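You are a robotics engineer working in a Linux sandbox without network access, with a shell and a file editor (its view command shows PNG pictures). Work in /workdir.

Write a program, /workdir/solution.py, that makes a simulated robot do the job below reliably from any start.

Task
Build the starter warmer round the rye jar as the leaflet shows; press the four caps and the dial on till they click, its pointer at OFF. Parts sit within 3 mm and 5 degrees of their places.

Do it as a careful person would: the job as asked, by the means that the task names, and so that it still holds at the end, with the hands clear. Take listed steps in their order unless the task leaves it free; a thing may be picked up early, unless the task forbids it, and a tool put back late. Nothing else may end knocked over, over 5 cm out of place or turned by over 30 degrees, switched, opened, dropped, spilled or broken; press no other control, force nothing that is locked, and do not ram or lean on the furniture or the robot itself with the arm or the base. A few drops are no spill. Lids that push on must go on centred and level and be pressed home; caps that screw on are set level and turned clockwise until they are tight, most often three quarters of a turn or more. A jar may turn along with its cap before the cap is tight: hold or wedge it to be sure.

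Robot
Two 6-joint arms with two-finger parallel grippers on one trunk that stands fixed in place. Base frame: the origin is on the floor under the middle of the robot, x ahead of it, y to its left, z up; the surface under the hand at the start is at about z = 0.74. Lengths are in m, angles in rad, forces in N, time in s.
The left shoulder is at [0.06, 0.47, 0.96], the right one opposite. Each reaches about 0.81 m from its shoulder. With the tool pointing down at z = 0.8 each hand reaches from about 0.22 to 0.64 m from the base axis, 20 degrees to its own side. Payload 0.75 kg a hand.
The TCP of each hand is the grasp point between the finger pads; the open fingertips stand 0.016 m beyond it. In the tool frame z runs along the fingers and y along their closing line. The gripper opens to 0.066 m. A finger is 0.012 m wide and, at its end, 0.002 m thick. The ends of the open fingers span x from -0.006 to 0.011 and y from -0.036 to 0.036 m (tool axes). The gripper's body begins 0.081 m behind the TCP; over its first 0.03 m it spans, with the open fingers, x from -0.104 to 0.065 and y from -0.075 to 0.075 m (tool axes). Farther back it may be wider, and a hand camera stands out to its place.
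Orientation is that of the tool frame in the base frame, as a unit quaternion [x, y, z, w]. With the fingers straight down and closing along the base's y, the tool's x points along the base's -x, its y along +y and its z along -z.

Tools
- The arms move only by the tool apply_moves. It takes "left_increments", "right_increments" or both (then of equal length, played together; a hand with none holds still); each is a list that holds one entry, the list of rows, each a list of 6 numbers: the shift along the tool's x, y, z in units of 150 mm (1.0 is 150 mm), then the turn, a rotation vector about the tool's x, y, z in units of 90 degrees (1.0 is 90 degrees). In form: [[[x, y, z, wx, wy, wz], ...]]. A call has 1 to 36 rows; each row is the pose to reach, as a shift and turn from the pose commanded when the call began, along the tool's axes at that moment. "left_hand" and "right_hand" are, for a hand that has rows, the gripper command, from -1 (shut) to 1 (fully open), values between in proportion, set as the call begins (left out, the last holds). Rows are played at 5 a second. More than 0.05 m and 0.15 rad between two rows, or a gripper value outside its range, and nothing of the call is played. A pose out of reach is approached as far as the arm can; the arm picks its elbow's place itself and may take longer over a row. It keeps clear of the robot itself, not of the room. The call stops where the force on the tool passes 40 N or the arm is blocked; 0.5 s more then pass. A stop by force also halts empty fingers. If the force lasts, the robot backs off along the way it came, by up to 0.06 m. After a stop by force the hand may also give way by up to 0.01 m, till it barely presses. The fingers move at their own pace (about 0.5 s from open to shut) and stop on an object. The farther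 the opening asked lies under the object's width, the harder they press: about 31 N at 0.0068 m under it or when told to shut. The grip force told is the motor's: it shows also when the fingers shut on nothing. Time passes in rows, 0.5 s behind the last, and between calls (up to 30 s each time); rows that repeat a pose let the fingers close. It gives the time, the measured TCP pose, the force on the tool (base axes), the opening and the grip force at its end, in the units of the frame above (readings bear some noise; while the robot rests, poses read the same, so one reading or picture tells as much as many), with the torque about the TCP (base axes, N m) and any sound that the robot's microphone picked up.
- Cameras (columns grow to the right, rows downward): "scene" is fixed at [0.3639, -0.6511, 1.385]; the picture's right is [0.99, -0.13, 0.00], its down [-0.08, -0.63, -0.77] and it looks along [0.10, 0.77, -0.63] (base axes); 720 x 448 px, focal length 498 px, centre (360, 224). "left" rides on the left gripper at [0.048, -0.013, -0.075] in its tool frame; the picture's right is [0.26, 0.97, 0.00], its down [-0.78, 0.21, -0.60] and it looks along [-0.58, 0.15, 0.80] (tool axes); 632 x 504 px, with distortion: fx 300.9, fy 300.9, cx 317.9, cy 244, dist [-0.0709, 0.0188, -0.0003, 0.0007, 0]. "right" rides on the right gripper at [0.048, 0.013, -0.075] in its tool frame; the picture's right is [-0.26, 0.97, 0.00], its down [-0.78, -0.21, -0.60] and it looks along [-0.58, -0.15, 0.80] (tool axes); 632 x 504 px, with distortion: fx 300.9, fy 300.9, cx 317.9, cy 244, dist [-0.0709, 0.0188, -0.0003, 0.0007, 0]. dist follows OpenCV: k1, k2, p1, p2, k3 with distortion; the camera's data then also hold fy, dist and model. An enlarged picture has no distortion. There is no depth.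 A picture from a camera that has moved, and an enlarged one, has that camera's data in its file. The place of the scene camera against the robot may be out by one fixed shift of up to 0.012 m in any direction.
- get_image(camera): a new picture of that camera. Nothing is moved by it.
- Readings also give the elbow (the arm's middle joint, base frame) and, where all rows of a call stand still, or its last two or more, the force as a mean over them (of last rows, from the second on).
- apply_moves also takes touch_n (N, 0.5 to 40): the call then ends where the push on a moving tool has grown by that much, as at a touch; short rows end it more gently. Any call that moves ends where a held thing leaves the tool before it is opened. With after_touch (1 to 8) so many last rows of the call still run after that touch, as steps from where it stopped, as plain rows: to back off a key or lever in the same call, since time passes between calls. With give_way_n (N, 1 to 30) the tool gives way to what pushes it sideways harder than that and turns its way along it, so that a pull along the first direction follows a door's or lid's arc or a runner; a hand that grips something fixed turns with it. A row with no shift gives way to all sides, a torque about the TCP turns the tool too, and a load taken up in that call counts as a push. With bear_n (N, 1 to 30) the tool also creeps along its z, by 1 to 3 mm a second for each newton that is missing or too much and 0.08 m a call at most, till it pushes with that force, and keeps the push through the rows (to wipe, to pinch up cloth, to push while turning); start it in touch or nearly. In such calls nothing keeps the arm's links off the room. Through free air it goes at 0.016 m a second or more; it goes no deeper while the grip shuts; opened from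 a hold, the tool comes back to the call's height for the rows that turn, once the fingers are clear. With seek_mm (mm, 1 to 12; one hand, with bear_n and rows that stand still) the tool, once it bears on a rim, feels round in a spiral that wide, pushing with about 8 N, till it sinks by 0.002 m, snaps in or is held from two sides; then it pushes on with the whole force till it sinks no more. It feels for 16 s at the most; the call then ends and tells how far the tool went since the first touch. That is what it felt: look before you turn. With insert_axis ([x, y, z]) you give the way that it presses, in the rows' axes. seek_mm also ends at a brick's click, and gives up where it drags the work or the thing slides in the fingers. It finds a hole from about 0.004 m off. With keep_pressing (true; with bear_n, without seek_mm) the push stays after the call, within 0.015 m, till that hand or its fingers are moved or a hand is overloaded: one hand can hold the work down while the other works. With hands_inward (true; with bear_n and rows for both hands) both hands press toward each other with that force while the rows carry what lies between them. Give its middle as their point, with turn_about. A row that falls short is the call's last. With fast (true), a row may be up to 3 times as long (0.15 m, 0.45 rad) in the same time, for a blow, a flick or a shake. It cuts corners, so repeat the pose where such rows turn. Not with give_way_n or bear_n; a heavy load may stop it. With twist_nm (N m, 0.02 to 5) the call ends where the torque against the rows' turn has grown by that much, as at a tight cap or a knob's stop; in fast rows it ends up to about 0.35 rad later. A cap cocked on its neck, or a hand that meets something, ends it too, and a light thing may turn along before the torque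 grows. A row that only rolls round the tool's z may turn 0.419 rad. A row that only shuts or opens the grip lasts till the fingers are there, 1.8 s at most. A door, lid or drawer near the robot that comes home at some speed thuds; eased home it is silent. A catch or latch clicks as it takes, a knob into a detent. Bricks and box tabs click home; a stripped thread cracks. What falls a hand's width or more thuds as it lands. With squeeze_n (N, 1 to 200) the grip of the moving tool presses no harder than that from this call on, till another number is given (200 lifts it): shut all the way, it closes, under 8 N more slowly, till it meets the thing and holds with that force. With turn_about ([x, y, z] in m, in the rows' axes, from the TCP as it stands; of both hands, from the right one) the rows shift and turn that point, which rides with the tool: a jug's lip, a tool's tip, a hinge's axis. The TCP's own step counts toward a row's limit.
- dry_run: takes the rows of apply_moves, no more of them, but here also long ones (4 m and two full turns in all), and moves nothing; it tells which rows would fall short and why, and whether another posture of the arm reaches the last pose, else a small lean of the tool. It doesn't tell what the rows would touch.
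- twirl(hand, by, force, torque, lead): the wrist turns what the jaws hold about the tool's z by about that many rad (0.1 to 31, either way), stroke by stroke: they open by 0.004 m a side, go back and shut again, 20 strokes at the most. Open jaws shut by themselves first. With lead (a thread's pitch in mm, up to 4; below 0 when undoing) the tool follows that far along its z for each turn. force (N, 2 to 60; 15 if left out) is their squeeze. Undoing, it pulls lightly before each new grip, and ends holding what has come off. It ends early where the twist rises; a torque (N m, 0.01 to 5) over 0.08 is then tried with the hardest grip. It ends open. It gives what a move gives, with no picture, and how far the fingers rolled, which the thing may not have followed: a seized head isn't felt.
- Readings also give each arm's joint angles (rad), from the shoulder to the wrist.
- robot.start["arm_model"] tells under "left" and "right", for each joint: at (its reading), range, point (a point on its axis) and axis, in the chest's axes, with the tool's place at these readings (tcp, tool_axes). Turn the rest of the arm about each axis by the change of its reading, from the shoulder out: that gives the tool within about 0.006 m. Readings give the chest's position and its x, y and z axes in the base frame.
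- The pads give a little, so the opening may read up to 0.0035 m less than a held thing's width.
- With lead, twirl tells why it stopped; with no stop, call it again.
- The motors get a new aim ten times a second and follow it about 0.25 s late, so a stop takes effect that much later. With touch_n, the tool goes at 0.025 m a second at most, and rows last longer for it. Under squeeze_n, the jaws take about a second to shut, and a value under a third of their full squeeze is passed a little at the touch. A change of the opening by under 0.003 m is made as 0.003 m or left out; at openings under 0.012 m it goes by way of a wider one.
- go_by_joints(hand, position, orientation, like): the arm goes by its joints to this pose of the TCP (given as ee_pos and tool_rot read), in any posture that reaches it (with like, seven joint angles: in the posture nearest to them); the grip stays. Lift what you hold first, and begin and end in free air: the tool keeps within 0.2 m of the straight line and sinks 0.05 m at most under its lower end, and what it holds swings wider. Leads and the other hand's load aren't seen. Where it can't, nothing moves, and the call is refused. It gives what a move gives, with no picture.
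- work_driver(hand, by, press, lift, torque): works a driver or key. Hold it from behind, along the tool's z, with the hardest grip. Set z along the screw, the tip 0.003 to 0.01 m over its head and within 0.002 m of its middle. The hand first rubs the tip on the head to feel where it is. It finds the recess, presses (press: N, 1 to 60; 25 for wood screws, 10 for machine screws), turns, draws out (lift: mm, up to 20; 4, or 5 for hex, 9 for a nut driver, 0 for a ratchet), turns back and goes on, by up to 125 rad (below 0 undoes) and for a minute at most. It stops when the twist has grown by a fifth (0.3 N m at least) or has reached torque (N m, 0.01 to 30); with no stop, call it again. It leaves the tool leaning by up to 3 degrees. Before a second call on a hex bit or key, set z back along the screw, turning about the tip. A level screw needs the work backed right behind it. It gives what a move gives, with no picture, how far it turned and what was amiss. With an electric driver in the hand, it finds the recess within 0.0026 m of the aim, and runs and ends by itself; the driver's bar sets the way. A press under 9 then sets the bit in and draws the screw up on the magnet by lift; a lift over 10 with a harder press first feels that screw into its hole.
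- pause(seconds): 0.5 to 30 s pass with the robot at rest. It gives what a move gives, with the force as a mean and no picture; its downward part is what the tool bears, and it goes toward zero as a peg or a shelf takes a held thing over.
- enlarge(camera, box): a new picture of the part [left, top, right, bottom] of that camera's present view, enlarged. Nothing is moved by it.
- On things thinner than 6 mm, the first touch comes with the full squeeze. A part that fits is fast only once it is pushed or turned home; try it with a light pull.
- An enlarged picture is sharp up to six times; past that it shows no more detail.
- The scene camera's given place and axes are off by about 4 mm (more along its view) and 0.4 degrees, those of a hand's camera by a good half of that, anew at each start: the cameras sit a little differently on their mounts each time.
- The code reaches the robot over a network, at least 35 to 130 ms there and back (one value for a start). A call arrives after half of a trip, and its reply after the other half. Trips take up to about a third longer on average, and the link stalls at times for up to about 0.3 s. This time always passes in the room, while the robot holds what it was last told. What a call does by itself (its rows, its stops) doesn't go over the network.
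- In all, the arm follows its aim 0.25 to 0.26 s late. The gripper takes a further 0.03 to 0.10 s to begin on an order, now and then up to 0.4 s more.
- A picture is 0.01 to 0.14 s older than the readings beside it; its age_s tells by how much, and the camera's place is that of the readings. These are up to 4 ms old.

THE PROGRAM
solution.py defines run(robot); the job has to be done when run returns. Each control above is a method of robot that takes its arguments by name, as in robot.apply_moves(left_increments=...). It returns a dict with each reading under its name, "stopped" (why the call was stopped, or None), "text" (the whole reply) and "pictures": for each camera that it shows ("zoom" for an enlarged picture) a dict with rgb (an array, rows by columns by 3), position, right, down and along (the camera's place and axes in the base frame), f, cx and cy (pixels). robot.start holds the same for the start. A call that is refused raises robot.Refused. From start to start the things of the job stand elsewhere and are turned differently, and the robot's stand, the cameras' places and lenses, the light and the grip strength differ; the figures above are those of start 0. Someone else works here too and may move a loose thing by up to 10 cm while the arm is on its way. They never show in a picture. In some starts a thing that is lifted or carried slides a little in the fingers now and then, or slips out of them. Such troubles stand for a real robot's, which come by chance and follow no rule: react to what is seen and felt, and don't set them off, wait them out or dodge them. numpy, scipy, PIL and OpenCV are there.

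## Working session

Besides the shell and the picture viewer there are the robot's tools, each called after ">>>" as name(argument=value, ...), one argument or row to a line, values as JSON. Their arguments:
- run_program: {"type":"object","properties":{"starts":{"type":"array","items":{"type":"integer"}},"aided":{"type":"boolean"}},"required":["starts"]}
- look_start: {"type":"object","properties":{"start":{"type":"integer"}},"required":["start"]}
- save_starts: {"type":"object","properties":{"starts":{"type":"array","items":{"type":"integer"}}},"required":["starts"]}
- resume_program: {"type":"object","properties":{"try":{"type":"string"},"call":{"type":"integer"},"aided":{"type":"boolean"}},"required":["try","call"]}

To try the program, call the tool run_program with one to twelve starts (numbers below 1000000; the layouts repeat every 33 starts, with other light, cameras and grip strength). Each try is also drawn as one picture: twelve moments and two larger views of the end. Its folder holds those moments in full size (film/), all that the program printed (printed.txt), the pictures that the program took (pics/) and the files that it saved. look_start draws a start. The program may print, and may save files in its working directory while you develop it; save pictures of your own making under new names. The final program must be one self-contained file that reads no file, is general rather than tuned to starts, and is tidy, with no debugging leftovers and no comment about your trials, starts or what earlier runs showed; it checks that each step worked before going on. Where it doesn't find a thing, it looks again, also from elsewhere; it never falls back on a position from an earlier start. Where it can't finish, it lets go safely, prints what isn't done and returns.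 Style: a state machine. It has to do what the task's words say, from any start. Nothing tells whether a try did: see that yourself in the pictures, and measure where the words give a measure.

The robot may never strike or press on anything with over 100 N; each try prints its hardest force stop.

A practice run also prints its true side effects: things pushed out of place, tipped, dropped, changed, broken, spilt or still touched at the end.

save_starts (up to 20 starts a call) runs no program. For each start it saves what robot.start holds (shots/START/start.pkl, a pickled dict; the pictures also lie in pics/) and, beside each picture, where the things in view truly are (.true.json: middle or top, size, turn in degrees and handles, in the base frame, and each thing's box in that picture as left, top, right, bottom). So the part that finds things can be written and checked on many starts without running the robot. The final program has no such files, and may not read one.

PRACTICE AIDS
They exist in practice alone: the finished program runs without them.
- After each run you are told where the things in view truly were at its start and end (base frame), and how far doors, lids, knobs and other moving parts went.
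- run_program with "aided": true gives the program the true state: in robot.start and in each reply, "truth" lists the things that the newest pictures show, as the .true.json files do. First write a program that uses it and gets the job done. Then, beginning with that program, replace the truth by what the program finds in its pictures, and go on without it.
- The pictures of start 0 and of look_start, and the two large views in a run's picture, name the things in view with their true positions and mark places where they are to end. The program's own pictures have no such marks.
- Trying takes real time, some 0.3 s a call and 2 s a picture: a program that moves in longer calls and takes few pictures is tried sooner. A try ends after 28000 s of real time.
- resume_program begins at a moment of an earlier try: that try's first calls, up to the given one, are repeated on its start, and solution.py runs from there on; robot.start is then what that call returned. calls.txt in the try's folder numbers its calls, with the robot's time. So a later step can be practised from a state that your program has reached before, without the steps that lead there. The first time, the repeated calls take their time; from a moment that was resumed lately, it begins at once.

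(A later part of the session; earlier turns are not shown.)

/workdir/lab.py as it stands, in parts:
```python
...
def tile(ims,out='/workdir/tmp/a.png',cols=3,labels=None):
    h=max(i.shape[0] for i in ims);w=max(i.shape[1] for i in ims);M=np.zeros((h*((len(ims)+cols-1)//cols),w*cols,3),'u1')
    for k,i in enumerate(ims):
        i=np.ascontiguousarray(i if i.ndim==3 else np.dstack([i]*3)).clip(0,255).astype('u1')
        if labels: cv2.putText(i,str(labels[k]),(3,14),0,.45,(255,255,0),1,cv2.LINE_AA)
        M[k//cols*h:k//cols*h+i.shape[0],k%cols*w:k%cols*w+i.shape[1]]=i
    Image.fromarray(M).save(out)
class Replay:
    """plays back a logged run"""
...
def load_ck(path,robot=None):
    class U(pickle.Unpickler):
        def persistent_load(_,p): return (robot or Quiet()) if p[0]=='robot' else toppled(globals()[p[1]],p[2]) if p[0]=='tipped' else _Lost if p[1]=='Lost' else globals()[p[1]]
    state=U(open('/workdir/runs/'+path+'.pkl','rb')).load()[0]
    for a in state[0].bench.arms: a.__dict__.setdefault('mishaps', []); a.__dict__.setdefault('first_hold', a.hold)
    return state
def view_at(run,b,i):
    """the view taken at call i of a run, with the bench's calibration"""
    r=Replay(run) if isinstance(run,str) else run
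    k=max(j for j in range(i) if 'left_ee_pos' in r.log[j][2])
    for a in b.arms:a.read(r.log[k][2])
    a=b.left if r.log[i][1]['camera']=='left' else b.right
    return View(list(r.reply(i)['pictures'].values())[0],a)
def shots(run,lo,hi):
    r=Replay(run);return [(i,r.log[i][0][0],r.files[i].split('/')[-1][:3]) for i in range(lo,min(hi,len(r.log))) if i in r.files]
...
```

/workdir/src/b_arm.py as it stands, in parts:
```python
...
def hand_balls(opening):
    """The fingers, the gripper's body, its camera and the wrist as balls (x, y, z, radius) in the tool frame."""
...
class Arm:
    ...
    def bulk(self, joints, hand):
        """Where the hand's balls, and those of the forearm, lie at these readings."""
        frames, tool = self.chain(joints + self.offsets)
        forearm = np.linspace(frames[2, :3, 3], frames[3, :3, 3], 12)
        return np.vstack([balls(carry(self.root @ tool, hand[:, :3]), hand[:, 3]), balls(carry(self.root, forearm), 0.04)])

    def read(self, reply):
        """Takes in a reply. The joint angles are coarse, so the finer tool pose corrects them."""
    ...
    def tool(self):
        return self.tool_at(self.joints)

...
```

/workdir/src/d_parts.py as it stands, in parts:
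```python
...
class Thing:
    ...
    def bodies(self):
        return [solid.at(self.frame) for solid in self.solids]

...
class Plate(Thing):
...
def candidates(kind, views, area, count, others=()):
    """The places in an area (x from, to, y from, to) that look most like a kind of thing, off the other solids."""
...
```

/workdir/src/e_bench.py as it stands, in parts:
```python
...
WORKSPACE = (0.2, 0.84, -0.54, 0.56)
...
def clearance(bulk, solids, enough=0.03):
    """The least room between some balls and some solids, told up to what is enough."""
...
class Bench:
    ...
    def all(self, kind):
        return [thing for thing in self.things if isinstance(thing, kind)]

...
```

>>> run_program(
  starts=[49,50,51,52,77,79],
)

```text
start 49: the program ran to its end; ended at 1705 s after 1529 calls; force stops 0; side effects: none; picture: runs/034_start49/film.png
truly, at the start (base frame, m): warmer base middle [0.475, 0.086, 0.762], turned -88.0 degrees; heat plate middle [0.32, 0.023, 0.746], turned -115.0 degrees; rye starter jar middle [0.623, 0.044, 0.778], turned 174.0 degrees; corner post middle [0.475, 0.348, 0.813], turned -92.0 degrees; warmer pane middle [0.468, 0.232, 0.794], turned -88.0 degrees; corner post middle [0.525, 0.346, 0.813], turned -92.0 degrees; warmer pane middle [0.513, 0.234, 0.794], turned -88.0 degrees; corner post middle [0.575, 0.344, 0.813], turned -92.0 degrees; warmer pane middle [0.558, 0.236, 0.794], turned -88.0 degrees; corner post middle [0.625, 0.342, 0.813], turned -92.0 degrees; warmer pane middle [0.603, 0.238, 0.794], turned -88.0 degrees; top frame middle [0.501, -0.076, 0.744], turned -88.0 degrees; warmer lid middle [0.632, -0.284, 0.755], turned -62.0 degrees; post cap middle [0.309, 0.099, 0.746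], turned -158.0 degrees; post cap middle [0.397, -0.045, 0.746], turned 166.0 degrees; post cap middle [0.4, -0.1, 0.746], turned -109.0 degrees
truly, at the end (base frame, m): warmer base middle [0.339, 0.082, 0.762], turned -174.0 degrees; rye starter jar middle [0.342, 0.054, 0.823], turned 109.0 degrees; warmer pane middle [0.348, 0.004, 0.821], turned 6.0 degrees; warmer pane middle [0.392, 0.059, 0.821], turned -84.0 degrees; corner post middle [0.397, 0.009, 0.818], turned -174.0 degrees; corner post middle [0.288, 0.098, 0.818], turned 96.0 degrees; warmer pane middle [0.337, 0.103, 0.821], turned -174.0 degrees; top frame middle [0.342, 0.054, 0.873], turned 6.0 degrees; warmer lid middle [0.342, 0.053, 0.886], turned 6.0 degrees; post cap middle [0.397, 0.009, 0.884], turned 7.0 degrees; post cap middle [0.288, 0.098, 0.884], turned 156.0 degrees; post cap middle [0.387, 0.109, 0.884], turned -149.0 degrees; post cap middle [0.298, -0.002, 0.884], turned 110.0 degrees; heat dial middle [0.298, 0.142, 0.781], turned -171.0 degrees; starter tin middle [0.362, -0.38, 0.749], turned -90.0 degrees; green mailer left inner wall middle [0.402, -0.473, 0.741], turned to 0.0 degrees (shut 90.0, open 0.0)
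truly, parts that move: green mailer left inner wall turns from 90 (shut) to 0 (open) degrees: 0 at the start, 0 to 0 on the way, 0 at the end
@143 Setback: the cap is not where it was.
@435 Setback: the toppled dial does not show from close by.
@890 Setback: the post is not where it was.
@1529 The warmer is built.

start 50: the program ran to its end; ended at 1614 s after 1486 calls; force stops 0; side effects: none; picture: runs/034_start50/film.png
truly, at the start (base frame, m): warmer base middle [0.469, 0.017, 0.762], turned -90.0 degrees; heat plate middle [0.308, 0.178, 0.746], turned 156.0 degrees; rye starter jar middle [0.585, -0.122, 0.778], turned 154.0 degrees; corner post middle [0.439, 0.28, 0.813], turned -95.0 degrees; warmer pane middle [0.395, 0.164, 0.794], turned -92.0 degrees; corner post middle [0.488, 0.276, 0.813], turned -95.0 degrees; warmer pane middle [0.439, 0.163, 0.794], turned -92.0 degrees; corner post middle [0.538, 0.272, 0.813], turned -95.0 degrees; warmer pane middle [0.484, 0.161, 0.794], turned -92.0 degrees; corner post middle [0.588, 0.267, 0.813], turned -95.0 degrees; warmer pane middle [0.529, 0.16, 0.794], turned -92.0 degrees; top frame middle [0.432, -0.152, 0.744], turned -94.0 degrees; warmer lid middle [0.682, -0.24, 0.755], turned 147.0 degrees; post cap middle [0.302, -0.07, 0.746], turned 100.0 degrees; post cap middle [0.331, -0.164, 0.746], turned 148.0 degrees; post cap middle [0.359, -0.269, 0.746], turned -125.0 degrees
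truly, at the end (base frame, m): warmer base middle [0.346, -0.005, 0.762], turned -5.0 degrees; heat plate middle [0.349, 0.023, 0.779], turned 107.0 degrees; rye starter jar middle [0.348, 0.023, 0.823], turned 180.0 degrees; corner post middle [0.403, 0.069, 0.818], turned 175.0 degrees; warmer pane middle [0.344, -0.027, 0.821], turned 175.0 degrees; corner post middle [0.394, -0.031, 0.818], turned -5.0 degrees; warmer pane middle [0.398, 0.019, 0.821], turned 85.0 degrees; corner post middle [0.295, -0.022, 0.818], turned 175.0 degrees; warmer pane middle [0.299, 0.028, 0.821], turned -95.0 degrees; corner post middle [0.303, 0.077, 0.818], turned 175.0 degrees; warmer pane middle [0.353, 0.073, 0.821], turned -5.0 degrees; top frame middle [0.349, 0.023, 0.873], turned -95.0 degrees; warmer lid middle [0.35, 0.023, 0.886], turned 175.0 degrees; post cap middle [0.303, 0.077, 0.884], turned 21.0 degrees; post cap middle [0.295, -0.022, 0.884], turned -168.0 degrees; post cap middle [0.403, 0.069, 0.884], turned 170.0 degrees
@65 Setback: the top frame is not where it was.
@324 Setback: the toppled dial does not show from close by.
@1429 Setback: the right arm was stopped: stopped in row 4 (right hand): the held thing left the tool; the commanded pose is now the mea
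@1486 The warmer is built.

start 51: the program ran to its end; ended at 1637 s after 1522 calls; force stops 0; side effects: none; picture: runs/034_start51/film.png
truly, at the start (base frame, m): warmer base middle [0.47, 0.073, 0.762], turned 83.0 degrees; heat plate middle [0.304, 0.072, 0.746], turned 105.0 degrees; rye starter jar middle [0.656, -0.07, 0.778], turned 144.0 degrees; corner post middle [0.42, 0.367, 0.813], turned -93.0 degrees; warmer pane middle [0.438, 0.235, 0.794], turned -89.0 degrees; corner post middle [0.47, 0.364, 0.813], turned -93.0 degrees; warmer pane middle [0.483, 0.236, 0.794], turned -89.0 degrees; corner post middle [0.519, 0.361, 0.813], turned -93.0 degrees; warmer pane middle [0.528, 0.236, 0.794], turned -89.0 degrees; corner post middle [0.569, 0.359, 0.813], turned -93.0 degrees; warmer pane middle [0.573, 0.237, 0.794], turned -89.0 degrees; top frame middle [0.509, -0.115, 0.744], turned -82.0 degrees; warmer lid middle [0.426, -0.281, 0.755], turned 99.0 degrees; post cap middle [0.319, -0.028, 0.746], turned -60.0 degrees; post cap middle [0.364, -0.068, 0.746], turned -139.0 degrees; post cap middle [0.366, -0.165, 0.746], turned -172.0 degrees
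truly, at the end (base frame, m): warmer base middle [0.376, 0.061, 0.762], turned 84.0 degrees; rye starter jar middle [0.347, 0.065, 0.823], turned -121.0 degrees; corner post middle [0.303, 0.12, 0.818], turned 173.0 degrees; warmer pane middle [0.342, 0.015, 0.821], turned -7.0 degrees; corner post middle [0.403, 0.109, 0.818], turned -97.0 degrees; warmer pane middle [0.397, 0.059, 0.821], turned -96.0 degrees; corner post middle [0.292, 0.021, 0.818], turned 174.0 degrees; warmer pane middle [0.298, 0.071, 0.821], turned -96.0 degrees; corner post middle [0.392, 0.009, 0.818], turned 173.0 degrees; warmer pane middle [0.353, 0.114, 0.821], turned 174.0 degrees; top frame middle [0.347, 0.065, 0.873], turned -7.0 degrees; warmer lid middle [0.347, 0.065, 0.886], turned -97.0 degrees; post cap middle [0.403, 0.109, 0.884], turned -38.0 degrees; post cap middle [0.303, 0.12, 0.884], turned -176.0 degrees; post cap middle [0.292, 0.021, 0.884], turned -179.0 degrees; post cap middle [0.392, 0.009, 0.884], turned 41.0 degrees
@692 Setback: the jar does not sit right.
@1522 The warmer is built.

start 52: the program ran to its end; ended at 566 s after 406 calls; force stops 0; side effects: none; picture: runs/034_start52/film.png
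truly, at the start (base frame, m): warmer base middle [0.409, 0.075, 0.762], turned 90.0 degrees; heat plate middle [0.298, 0.312, 0.746], turned 0.0 degrees; rye starter jar middle [0.598, -0.282, 0.778], turned -31.0 degrees; corner post middle [0.37, 0.323, 0.813], turned -81.0 degrees; warmer pane middle [0.438, 0.218, 0.794], turned -91.0 degrees; corner post middle [0.419, 0.331, 0.813], turned -81.0 degrees; warmer pane middle [0.483, 0.217, 0.794], turned -91.0 degrees; corner post middle [0.469, 0.339, 0.813], turned -81.0 degrees; warmer pane middle [0.528, 0.217, 0.794], turned -91.0 degrees; corner post middle [0.518, 0.346, 0.813], turned -81.0 degrees; warmer pane middle [0.573, 0.216, 0.794], turned -91.0 degrees; top frame middle [0.454, -0.151, 0.744], turned -94.0 degrees; warmer lid middle [0.622, -0.076, 0.755], turned 177.0 degrees; post cap middle [0.459, -0.021, 0.746], turned 73.0 degrees; post cap middle [0.418, -0.056, 0.746], turned 89.0 degrees; post cap middle [0.297, -0.156, 0.746], turned 20.0 degrees
truly, at the end (base frame, m): warmer base middle [0.386, 0.052, 0.762], turned 92.0 degrees; heat plate middle [0.298, 0.312, 0.746], turned 0.0 degrees; rye starter jar middle [0.598, -0.282, 0.778], turned -31.0 degrees; corner post middle [0.37, 0.323, 0.813], turned -81.0 degrees; warmer pane middle [0.438, 0.218, 0.794], turned -91.0 degrees; corner post middle [0.42, 0.331, 0.813], turned -81.0 degrees; warmer pane middle [0.483, 0.217, 0.794], turned -91.0 degrees; corner post middle [0.469, 0.339, 0.813], turned -81.0 degrees; warmer pane middle [0.528, 0.217, 0.794], turned -91.0 degrees; corner post middle [0.518, 0.347, 0.813], turned -81.0 degrees; warmer pane middle [0.573, 0.216, 0.794], turned -91.0 degrees; top frame middle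 [0.454, -0.151, 0.744], turned -94.0 degrees; warmer lid middle [0.622, -0.076, 0.755], turned 177.0 degrees; post cap middle [0.437, -0.238, 0.746], turned 86.0 degrees; post cap middle [0.418, -0.056, 0.746], turned 89.0 degrees; post cap middle [0.297, -0.156, 0.746], turned 20.0 degrees
@192 Setback: the toppled cap is not where it was.
@275 Setback: the heat plate is in the way of the fingers.
@302 Setback: the heat plate is nowhere to be seen.
@328 Setback: the heat plate is nowhere to be seen.
@354 Setback: the heat plate is nowhere to be seen.
@380 Setback: the heat plate is nowhere to be seen.
@406 Setback: the heat plate is nowhere to be seen.

start 77: the program ran to its end; ended at 1717 s after 1583 calls; force stops 0; side effects: none; picture: runs/034_start77/film.png
truly, at the start (base frame, m): warmer base middle [0.483, 0.085, 0.762], turned -91.0 degrees; heat plate middle [0.324, 0.134, 0.746], turned -165.0 degrees; rye starter jar middle [0.623, -0.093, 0.778], turned 65.0 degrees; corner post middle [0.421, 0.336, 0.813], turned -90.0 degrees; warmer pane middle [0.416, 0.239, 0.794], turned -94.0 degrees; corner post middle [0.471, 0.336, 0.813], turned -90.0 degrees; warmer pane middle [0.461, 0.236, 0.794], turned -94.0 degrees; corner post middle [0.521, 0.336, 0.813], turned -90.0 degrees; warmer pane middle [0.506, 0.233, 0.794], turned -94.0 degrees; corner post middle [0.571, 0.336, 0.813], turned -90.0 degrees; warmer pane middle [0.551, 0.231, 0.794], turned -94.0 degrees; top frame middle [0.455, -0.088, 0.744], turned -162.0 degrees; warmer lid middle [0.55, -0.285, 0.755], turned 165.0 degrees; post cap middle [0.409, -0.209, 0.746], turned -130.0 degrees; post cap middle [0.323, -0.1, 0.746], turned -98.0 degrees;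 post cap middle [0.357, -0.214, 0.746], turned -147.0 degrees
truly, at the end (base frame, m): warmer base middle [0.34, 0.032, 0.762], turned 3.0 degrees; heat plate middle [0.339, 0.06, 0.779], turned -177.0 degrees; rye starter jar middle [0.338, 0.061, 0.823], turned 67.0 degrees; corner post middle [0.286, 0.108, 0.818], turned -178.0 degrees; warmer pane middle [0.34, 0.01, 0.821], turned -177.0 degrees; corner post middle [0.386, 0.112, 0.818], turned -178.0 degrees; warmer pane middle [0.388, 0.062, 0.821], turned -87.0 degrees; corner post middle [0.29, 0.008, 0.818], turned -178.0 degrees; warmer pane middle [0.288, 0.058, 0.821], turned -87.0 degrees; corner post middle [0.391, 0.012, 0.818], turned -177.0 degrees; warmer pane middle [0.336, 0.11, 0.821], turned -177.0 degrees; top frame middle [0.338, 0.06, 0.873], turned -177.0 degrees; warmer lid middle [0.339, 0.06, 0.886], turned -177.0 degrees; post cap middle [0.391, 0.012, 0.884], turned -36.0 degrees; post cap middle [0.386, 0.112, 0.884], turned -158.0 degrees; post cap middle [0.286, 0.108, 0.884], turned -64.0 degrees
@394 Setback: the toppled dial is not where it was.
@1583 The warmer is built.

start 79: the program ran to its end; ended at 758 s after 606 calls; force stops 0; side effects: none; picture: runs/034_start79/film.png
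truly, at the start (base frame, m): warmer base middle [0.604, 0.133, 0.762], turned 173.0 degrees; heat plate middle [0.313, 0.252, 0.746], turned -42.0 degrees; rye starter jar middle [0.418, -0.203, 0.778], turned 12.0 degrees; corner post middle [0.512, 0.429, 0.813], turned -83.0 degrees; warmer pane middle [0.483, 0.329, 0.794], turned -96.0 degrees; corner post middle [0.561, 0.435, 0.813], turned -83.0 degrees; warmer pane middle [0.528, 0.324, 0.794], turned -96.0 degrees; corner post middle [0.611, 0.441, 0.813], turned -83.0 degrees; warmer pane middle [0.573, 0.319, 0.794], turned -96.0 degrees; corner post middle [0.661, 0.447, 0.813], turned -83.0 degrees; warmer pane middle [0.618, 0.314, 0.794], turned -96.0 degrees; top frame middle [0.407, 0.046, 0.744], turned -85.0 degrees; warmer lid middle [0.563, -0.211, 0.755], turned 129.0 degrees; post cap middle [0.277, 0.161, 0.746], turned 176.0 degrees; post cap middle [0.29, 0.054, 0.746], turned 6.0 degrees; post cap middle [0.32, -0.062, 0.746], turned -164.0 degrees
truly, at the end (base frame, m): warmer base middle [0.342, 0.086, 0.762], turned -180.0 degrees; heat plate middle [0.313, 0.252, 0.746], turned -42.0 degrees; rye starter jar middle [0.418, -0.203, 0.778], turned 12.0 degrees; corner post middle [0.512, 0.429, 0.813], turned -83.0 degrees; warmer pane middle [0.483, 0.329, 0.794], turned -96.0 degrees; corner post middle [0.561, 0.435, 0.813], turned -83.0 degrees; warmer pane middle [0.528, 0.324, 0.794], turned -96.0 degrees; corner post middle [0.611, 0.441, 0.813], turned -83.0 degrees; warmer pane middle [0.573, 0.319, 0.794], turned -96.0 degrees; corner post middle [0.661, 0.447, 0.813], turned -83.0 degrees; warmer pane middle [0.618, 0.314, 0.794], turned -96.0 degrees; top frame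 middle [0.393, 0.437, 0.744], turned -85.0 degrees; warmer lid middle [0.563, -0.211, 0.755], turned 129.0 degrees; post cap middle [0.391, 0.28, 0.746], turned 53.0 degrees; post cap middle [0.499, 0.182, 0.746], turned -9.0 degrees; post cap middle [0.32, -0.062, 0.746], turned -164.0 degrees
@301 Setback: the cap does not go down.
@429 Setback: the toppled dial is nowhere to be seen.
@502 Setback: the toppled dial is nowhere to be seen.
@528 Setback: the toppled dial is nowhere to be seen.
@554 Setback: the toppled dial is nowhere to be seen.
@580 Setback: the toppled dial is nowhere to be seen.
@606 Setback: the toppled dial is nowhere to be seen.
```

```bash
cd /workdir && for s in 49 50 51 52 77 79; do echo "== $s"; grep -E "inspect|dev:|toppled|Setback|thud" runs/034_start$s/trace.txt | grep -v "sight toppled" | cut -c1-130; done
```

```text
== 49
Setback: the cap is not where it was.
   inspect cap 1.0 120 False [-16.1 -15.9] [322.9  10.8] -2.0
dev: topple dial
pick toppled dial left tilt -20 cost 3.3 [0.303 0.36 ] -> [0.383 0.327] 90
   inspect dial 0.87 173 True [  0.   -6.7 -10.1] [377.3 315.8] -111.8
dev: reversed
pick toppled dial left tilt -10 cost 0.7 [0.377 0.316] -> [0.364 0.34 ] 0
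   inspect dial 0.82 160 True [ 0.  -8.6 -9.5] [371.1 335.8] -112.6
pick toppled dial left tilt 25 cost 2.6 [0.371 0.336] -> [0.381 0.375] -180
Setback: the toppled dial does not show from close by.
   inspect dial 0.74 143 False [-16.  -16.3 -16.5] [377.9 366.3] 70.5
dev: topple cap
pick toppled cap right tilt -15 cost 1.8 [ 0.459 -0.201] -> [ 0.485 -0.207] 90
   inspect cap 0.76 140 True [-0.   7.2  0.8] [ 491.7 -210.7] 121.8
pick toppled cap right tilt -15 cost 2.0 [ 0.492 -0.211] -> [ 0.522 -0.2  ] 135
   inspect cap 0.93 168 False [-14.3 -16.9 -15. ] [ 519.1 -213. ] 15.0
Setback: the post is not where it was.
== 50
Setback: the top frame is not where it was.
dev: topple dial
pick toppled dial left tilt -15 cost 13.2 [0.338 0.288] -> [ 0.467 -0.09 ] 135
Setback: the toppled dial does not show from close by.
   inspect dial 0.78 150 False [-16. -16. -16.] [478.2 -91.7] -129.6
dev: topple cap
pick toppled cap right tilt -15 cost 1.7 [ 0.327 -0.163] -> [ 0.323 -0.161] 90
   inspect cap 0.77 96 True [-0.  -8.5] [ 330.2 -165.3] -29.9
dev: reversed
pick toppled cap right tilt -15 cost 3.3 [ 0.33  -0.165] -> [ 0.325 -0.16 ] 0
   inspect cap 0.95 114 False [62.1 59.5] [ 337.9 -166.7] -14.2
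pick toppled cap right tilt -15 cost 1.7 [ 0.338 -0.167] -> [ 0.334 -0.167] 120
   inspect cap 0.9 168 True [-4.3 -9.9 -7.3] [ 347.7 -165.6] 164.4
pick toppled cap right tilt -15 cost 1.9 [ 0.348 -0.166] -> [ 0.34  -0.162] 0
   inspect cap 1.0 180 False [-16.  -16.5 -15.2] [ 352.  -165.7] 1.5
Setback: the right arm was stopped: stopped in row 4 (right hand): the held thing left the tool; the commanded pose is now the mea
== 51
dev: topple dial
pick toppled dial left tilt -0 cost 1.0 [0.29  0.252] -> [0.308 0.22 ] 90
   inspect dial 0.97 62 False [-15.4] [309.  220.6] 108.6
dev: topple cap
pick toppled cap right tilt -15 cost 2.2 [ 0.412 -0.169] -> [ 0.513 -0.227] 90
   inspect cap 0.75 140 True [ 0.   7.7 -5.8] [ 518.8 -231.7] 121.4
dev: reversed
pick toppled cap right tilt -15 cost 1.8 [ 0.519 -0.232] -> [ 0.516 -0.225] 0
   inspect cap 1.0 180 False [60.1 61.7 53.8] [ 518.9 -230.2] 0.1
pick toppled cap right tilt -15 cost 2.4 [ 0.519 -0.23 ] -> [ 0.524 -0.236] -75
   inspect cap 0.73 136 True [ -0.   -5.6 -18.6] [ 513.8 -227.5] -43.5
pick toppled cap right tilt -15 cost 2.0 [ 0.514 -0.228] -> [ 0.544 -0.216] 135
   inspect cap 0.92 165 False [-15.3 -14.5 -15.1] [ 542.3 -226.5] -5.2
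Setback: the jar does not sit right.
== 52
dev: topple dial
pick toppled dial left tilt -15 cost 2.8 [0.264 0.172] -> [0.296 0.184] 90
   inspect dial 1.0 64 False [-16.3] [296.2 185. ] -82.8
dev: topple cap
pick toppled cap right tilt -5 cost 6.4 [ 0.479 -0.272] -> [ 0.481 -0.277] -90
Setback: the toppled cap is not where it was.
   inspect cap 0.62 112 False [-15.9 -15.3 -16.5] [ 430.1 -237.9] -5.7
Setback: the heat plate is in the way of the fingers.
Setback: the heat plate is nowhere to be seen.
Setback: the heat plate is nowhere to be seen.
Setback: the heat plate is nowhere to be seen.
Setback: the heat plate is nowhere to be seen.
Setback: the heat plate is nowhere to be seen.
== 77
dev: topple dial
pick toppled dial right tilt -15 cost 2.0 [ 0.312 -0.168] -> [ 0.367 -0.146] 90
   inspect dial 0.89 174 True [-0.  -9.7 -8.6] [ 374.1 -152.4] -46.3
dev: reversed
pick toppled dial right tilt -15 cost 1.8 [ 0.374 -0.152] -> [ 0.364 -0.143] 0
   inspect dial 0.67 128 False [37.8 38.6 38.4] [ 370.7 -148.5] 81.7
pick toppled dial right tilt 15 cost 7.8 [ 0.371 -0.148] -> [ 0.368 -0.146] -105
Setback: the toppled dial is not where it was.
   inspect dial 0.97 62 False [38.4] [ 309.1 -209.4] -47.8
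pick toppled dial right tilt -15 cost 2.1 [ 0.309 -0.209] -> [ 0.367 -0.146] 90
   inspect dial 0.88 175 True [  0.  -12.8  -8.9] [ 373.3 -156.3] 130.5
pick toppled dial right tilt -15 cost 1.8 [ 0.373 -0.156] -> [ 0.364 -0.143] 0
   inspect dial 0.64 123 False [-16.7 -17.2 -16.6] [ 373.7 -149.5] -79.5
dev: topple cap
pick toppled cap right tilt -20 cost 2.1 [ 0.415 -0.211] -> [ 0.427 -0.237] -90
   inspect cap 0.83 152 True [  0.  -30.4  -7.7] [ 421. -232.] 120.9
pick toppled cap right tilt -20 cost 2.2 [ 0.421 -0.232] -> [ 0.432 -0.234] -135
   inspect cap 1.0 180 False [-16.5 -15.6 -15.6] [ 416.8 -230.1] -14.0
== 79
Setback: the cap does not go down.
   inspect cap 0.84 151 False [-16.  -15.3 -15.3] [395.2 278.9] -12.7
dev: topple dial
pick toppled dial left tilt -15 cost 4.9 [0.415 0.341] -> [0.421 0.338] -135
Setback: the toppled dial is nowhere to be seen.
   inspect dial 0.8 158 True [ -0.  -10.7   2.2] [409.8 333.2] -127.2
dev: reversed
pick toppled dial left tilt 5 cost 0.8 [0.41  0.333] -> [0.36  0.324] 0
Setback: the toppled dial is nowhere to be seen.
Setback: the toppled dial is nowhere to be seen.
Setback: the toppled dial is nowhere to be seen.
Setback: the toppled dial is nowhere to be seen.
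Setback: the toppled dial is nowhere to be seen.
```

```bash
cd /workdir && grep -n -A14 "pick heat plate" runs/034_start52/trace.txt | cut -c1-330 | head -30; echo; grep -B12 -A3 "does not go down" runs/034_start79/trace.txt | cut -c1-700
```

```text
54:pick heat plate left tilt -35 cost 12.8 [0.29  0.311] -> [0.349 0.05 ] -59
55-   sight heat plate [ 0.5 -0.4 -0.  -0.3 -0.2  0. ] 1.0 72
56-Setback: the heat plate is in the way of the fingers.
57-@275 408s recover
58-Setback: the heat plate is nowhere to be seen.
59-@302 442s recover
60-Setback: the heat plate is nowhere to be seen.
61-@328 474s recover
62-Setback: the heat plate is nowhere to be seen.
63-@354 505s recover
64-Setback: the heat plate is nowhere to be seen.
65-@380 536s recover
66-Setback: the heat plate is nowhere to be seen.
67-@406 566s recover

   sight cap [ 0.2  0.1 -1.4 -0.3 -0.3 -2.5] 0.88 53
   grip [ 0.8  1.5  1.5  4.9 -2.1 -2.4] 17.1
   hold [-0.3 -0.1 -0.   0.4 -0.6 -0.1] 1.0 18
@226 304s arrange
pick cap left tilt -10 cost 1.0 [0.281 0.16 ] -> [0.396 0.276] -120
   glide -1.5,-1.4,1/1 -1.3,-1.6,1/2 -1.3,-1.6,1/1 -0.3,-1.9,1/0 -0.3,-0.5,1/0 -0.4,0.0,-0/0 0.4,-0.2,10/2 0.6,-0.6,9/1 1.1,-0.7,7/1 0.8,-0.2,6/1 -0.1,1.4,6/1 -0.4,1.0,6/2 -0.3,0.9,5/1 1.4,0.1,5/1 1.2,-0.3,5/1 -0.6,0.3,3/1 -0.8,0.3,2/1 -1.4,0.5,1/1 -0.8,0.3,-0/3
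   sight cap [-0.4 -0.4 -1.2 -0.1 -0.4 -0.4] 0.95 57
   glide 1.1,-0.5,13/1 0.1,0.4,10/1 -0.8,0.5,9/1 -1.1,0.6,8/1 0.1,-0.7,8/1 -0.3,-0.1,7/1 -0.7,0.2,7/1 -0.9,0.9,4/1 -0.5,0.1,4/2 -0.1,-0.2,4/2 -0.4,0.1,1/2 -0.4,0.2,-0/2
   sight cap [ 0.1  0.1 -1.   0.1 -0.4  1.9] 0.82 49
   grip [ 0.4  0.1  0.4 -6.2  4.7  7. ] 16.5
   hold [-0.1 -0.2  0.3  0.4 -1.1 -0.1] 1.0 17
   [259 338.5s] stopped in row 1 (left hand): the held thing left the tool; the commanded pose is now the measured one
Setback: the cap does not go down.
@301 372s recover
   glide -1.0,-1.8,7/2 -1.7,-1.3,5/1 -0.9,-1.2,4/2 -0.9,-0.8,3/2 -0.8,-0.3,3/2 -0.2,1.3,2/2 -0.2,1.3,2/2 0.3,0.4,0/2 0.3,-0.6,10/2 0.2,-0.7,8/3 0.3,-2.8,10/6 1.2,-2.4,9/2 1.0,0.1,7/1 0.6,0.5,5/2 1.2,0.3,4/1 1.2,0.2,2/1 -0.2,1.0,2/2 -0.7,1.5,0/3 1.0,-0.9,10/4 1.5,-2.0,10/7 1.8,-1.7,10/11 0.9,-0.8,8/1 0.4,-0.7,7/2 0.1,0.9,3/1 0.1,1.0,3/2 0.1,0.1,3/2 -0.1,0.3,1/2 0.3,-0.3,0/4 2.0,1.0,10/11 -1.7,1.7,4/1 -2.0,2.2,3/2 -0.6,2.0,3/2 -0.5,1.8,3/1 -0.4,2.0,2/1 0.6,-0.5,2/3 0.3,-1.0,2/1 0.9,-1.4,1/3 1.0,-1.4,0/6 -0.8,-1.4,10/8 -0.8,-1.4,10/11 -0.7,-1.4,10/15 -0.3,0.3,7/1 0.4,-0.2,4/1 1.2,-0.3,4/3 0.6,0.1,2/0 0.1,0.0,1/1 0.9,-1.1,0/2 1.9,-2.8,10/5 2.0,-2.6,10/9
   inspect cap 0.84 151 False [-16.  -15.3 -15.3] [395.2 278.9] -12.7
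```

```bash
cd /workdir && cat > tmp/v9.py <<'E'
exec(open('/workdir/lab.py').read())
run='034_start52';r=Replay(run);job,_=load_ck(run+'/ck_275');b=job.bench
print(shots(run,262,302))
for i in range(268,279):
    l=r.log[i]
    if 'left_ee_pos' in l[2]: b.left.read(l[2]);print(i,l[0],b.left.tool[:3,3]*1e3,b.left.force,l[2]['stopped'],b.left.joints)
idx=[i for i,_,_ in shots(run,262,302)][:4]
V=[view_at(r,b,i) for i in idx]
tile([cv2.resize(v.rgb,(500,400),interpolation=cv2.INTER_AREA) for v in V[:3]],labels=idx)
plate=b.all(Plate)[0];old=Plate.least;Plate.least=.3
V=[view_at(r,b,i) for i,_,_ in shots(run,276,302)]
for n in(3,8,12):
    print(n,[(round(float(s),2),f[:2,3].round(3).tolist()) for s,f in candidates(Plate,V[:n],WORKSPACE,3,b.bodies(plate))])
E
python3 tmp/v9.py
```

```text
[(279, 'g', '314'), (281, 'g', '317'), (283, 'g', '319'), (285, 'g', '321'), (287, 'g', '323'), (289, 'g', '325'), (291, 'g', '327'), (293, 'g', '329'), (296, 'g', '332'), (298, 'g', '334'), (300, 'g', '337')]
268 apply_moves [292.715 302.171 766.606] [-1.7  2.4  1.7] None [ 0.803  0.6    1.936 -0.267  1.179 -0.22 ]
269 apply_moves [292.714 302.093 766.607] [-2.2  1.7  3.3] None [ 0.803  0.6    1.936 -0.267  1.179 -0.22 ]
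270 apply_moves [292.871 301.74  765.386] [-1.3  1.7  2.3] None [ 0.803  0.602  1.935 -0.267  1.175 -0.216]
271 apply_moves [292.434 302.111 764.414] [-1.5  1.   2. ] None [ 0.803  0.605  1.935 -0.267  1.174 -0.216]
272 apply_moves [292.58  301.962 764.328] [-1.9  1.9  1.7] None [ 0.803  0.606  1.935 -0.267  1.175 -0.216]
273 apply_moves [292.837 301.765 763.335] [-2.2  1.1  5.3] None [ 0.803  0.608  1.934 -0.267  1.171 -0.213]
274 apply_moves [292.805 301.712 763.18 ] [-2.9  0.9  6.1] None [ 0.803  0.609  1.934 -0.267  1.171 -0.209]
275 apply_moves [292.94  301.623 763.009] [-4.8  2.7  8.9] None [ 0.804  0.611  1.932 -0.269  1.173 -0.206]
276 apply_moves [292.853 301.581 763.083] [-1.5  0.1  2. ] None [ 0.804  0.611  1.932 -0.269  1.173 -0.201]
277 apply_moves [303.061 268.552 809.009] [ 0.3  1.5 -2.8] None [ 0.84   0.561  1.797 -0.231  1.361 -0.223]
278 apply_moves [ 270.865  353.655 1038.522] [ 3.5 -1.   2.9] None [ 0.33  -0.408  2.054  0.22   1.452  0.347]
3 [(0.95, [0.29, 0.31]), (0.54, [0.82, 0.447]), (0.49, [0.76, 0.544])]
8 [(0.95, [0.29, 0.31]), (0.49, [0.817, 0.447]), (0.48, [0.76, 0.543])]
12 [(0.95, [0.29, 0.31]), (0.54, [0.355, -0.389]), (0.49, [0.817, 0.447])]
```

View /workdir/tmp/a.png

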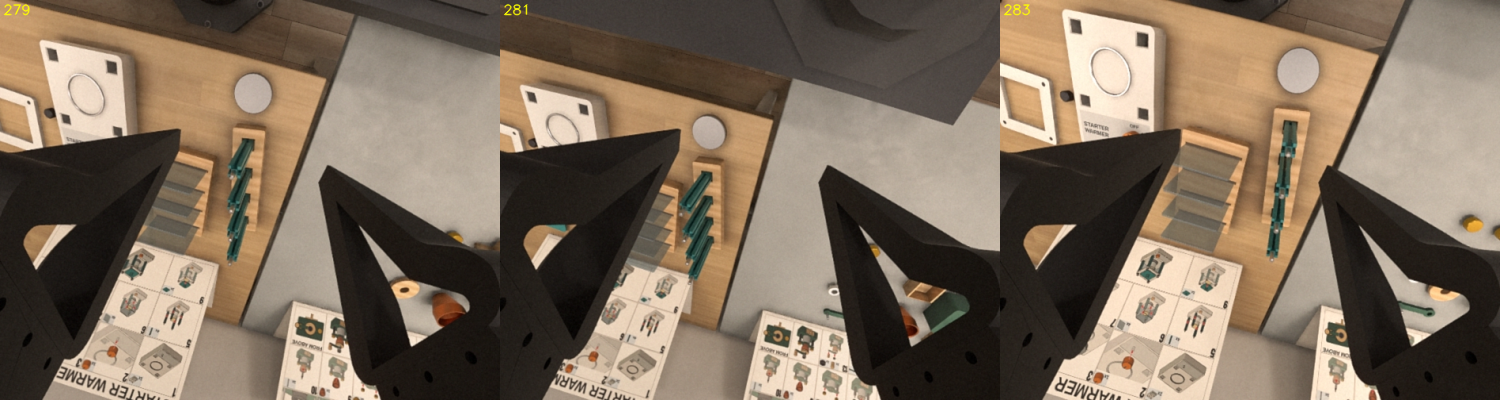

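```bash
cd /workdir && cat > tmp/v9.py <<'E'
exec(open('/workdir/lab.py').read())
run='034_start79';r=Replay(run);job,_=load_ck(run+'/ck_301');b=job.bench
print(shots(run,250,345))
for i in list(range(252,266))+list(range(272,278)):
    l=r.log[i]
    if 'left_ee_pos' in l[2]: b.left.read(l[2]);print(i,(b.left.tool[:3,3]*1e3).round(1),b.left.force,round(b.left.opening*1e3,1),l[2]['stopped'] and 'STOP')
a=b.left;a.read(r.log[275][2]);B=a.bulk(a.joints,hand_balls(.018))
for t in b.things:
    c=clearance(B,t.bodies())
    if c<.03: print(t.name,t.frame[:3,3],round(c*1e3,1))
print(a.tool)
idx=[i for i,_,_ in shots(run,250,345)][:3]
tile([cv2.resize(view_at(r,b,i).rgb,(500,400),interpolation=cv2.INTER_AREA) for i in idx],labels=idx)
E
python3 tmp/v9.py
```

```text
[(305, 'g', '338'), (307, 'g', '340'), (309, 'g', '342'), (311, 'e', '345'), (313, 'e', '347'), (315, 'e', '349'), (317, 'e', '351'), (330, 'e', '365'), (333, 'g', '368'), (335, 'g', '370'), (337, 'g', '372'), (339, 'g', '374'), (343, 'e', '378')]
252 [392.9 271.  770.7] [-0.8 -0.2  2.3] 16.5 None
253 [393.  271.5 770.3] [ 0.6 -0.1  2.5] 16.5 None
254 [393.6 273.1 769.5] [-0.4 -0.1  1.7] 16.5 None
255 [393.6 273.1 769.4] [-0.1  0.7  2.5] 16.5 None
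256 [394.  272.2 767.8] [ 0.7 -0.4  1.5] 16.5 None
257 [394.  271.2 767.5] [0.4 0.2 1.8] 16.5 None
258 [393.9 271.2 765.7] [-1.1  0.4  2.9] 17.4 None
259 [393.9 269.1 767.6] [-1.7  1.1  5.9] 0.0 STOP
260 [394.9 268.3 776.4] [ 0.4 -1.3 -2.6] 0.0 None
261 [394.8 269.5 776.8] [-0.7  0.   1.7] 0.0 None
262 [394.7 272.  775. ] [-2.1  1.5  0.8] 0.0 None
263 [394.4 272.4 773. ] [-1.7  1.1  1.8] 0.0 None
264 [394.9 272.1 771.7] [-2.2  0.4  1.4] 0.0 None
265 [394.9 272.  770.1] [-1.1  0.5  1.4] 0.0 None
272 [394.6 271.  775.1] [-0.1  0.2  0.7] 0.0 None
273 [394.2 271.2 774.2] [-1.5 -0.2  2. ] 0.0 None
274 [393.9 272.6 770.7] [-0.5  0.1  1.3] 0.0 None
275 [393.9 272.7 770.2] [-1.   0.7  2. ] 0.0 None
276 [393.8 271.9 770.2] [-0.1  0.3  2. ] 0.0 None
277 [393.7 272.  768.9] [-1.5  1.   2.1] 0.0 None
base [0.394 0.093 0.772] 26.3
cap [0.397 0.275 0.756] -1.0
pane [0.488 0.327 0.746] 13.9
[[ 0.485  0.87   0.089  0.394]
 [ 0.855 -0.493  0.16   0.273]
 [ 0.183 -0.002 -0.983  0.77 ]
 [ 0.     0.     0.     1.   ]]
```

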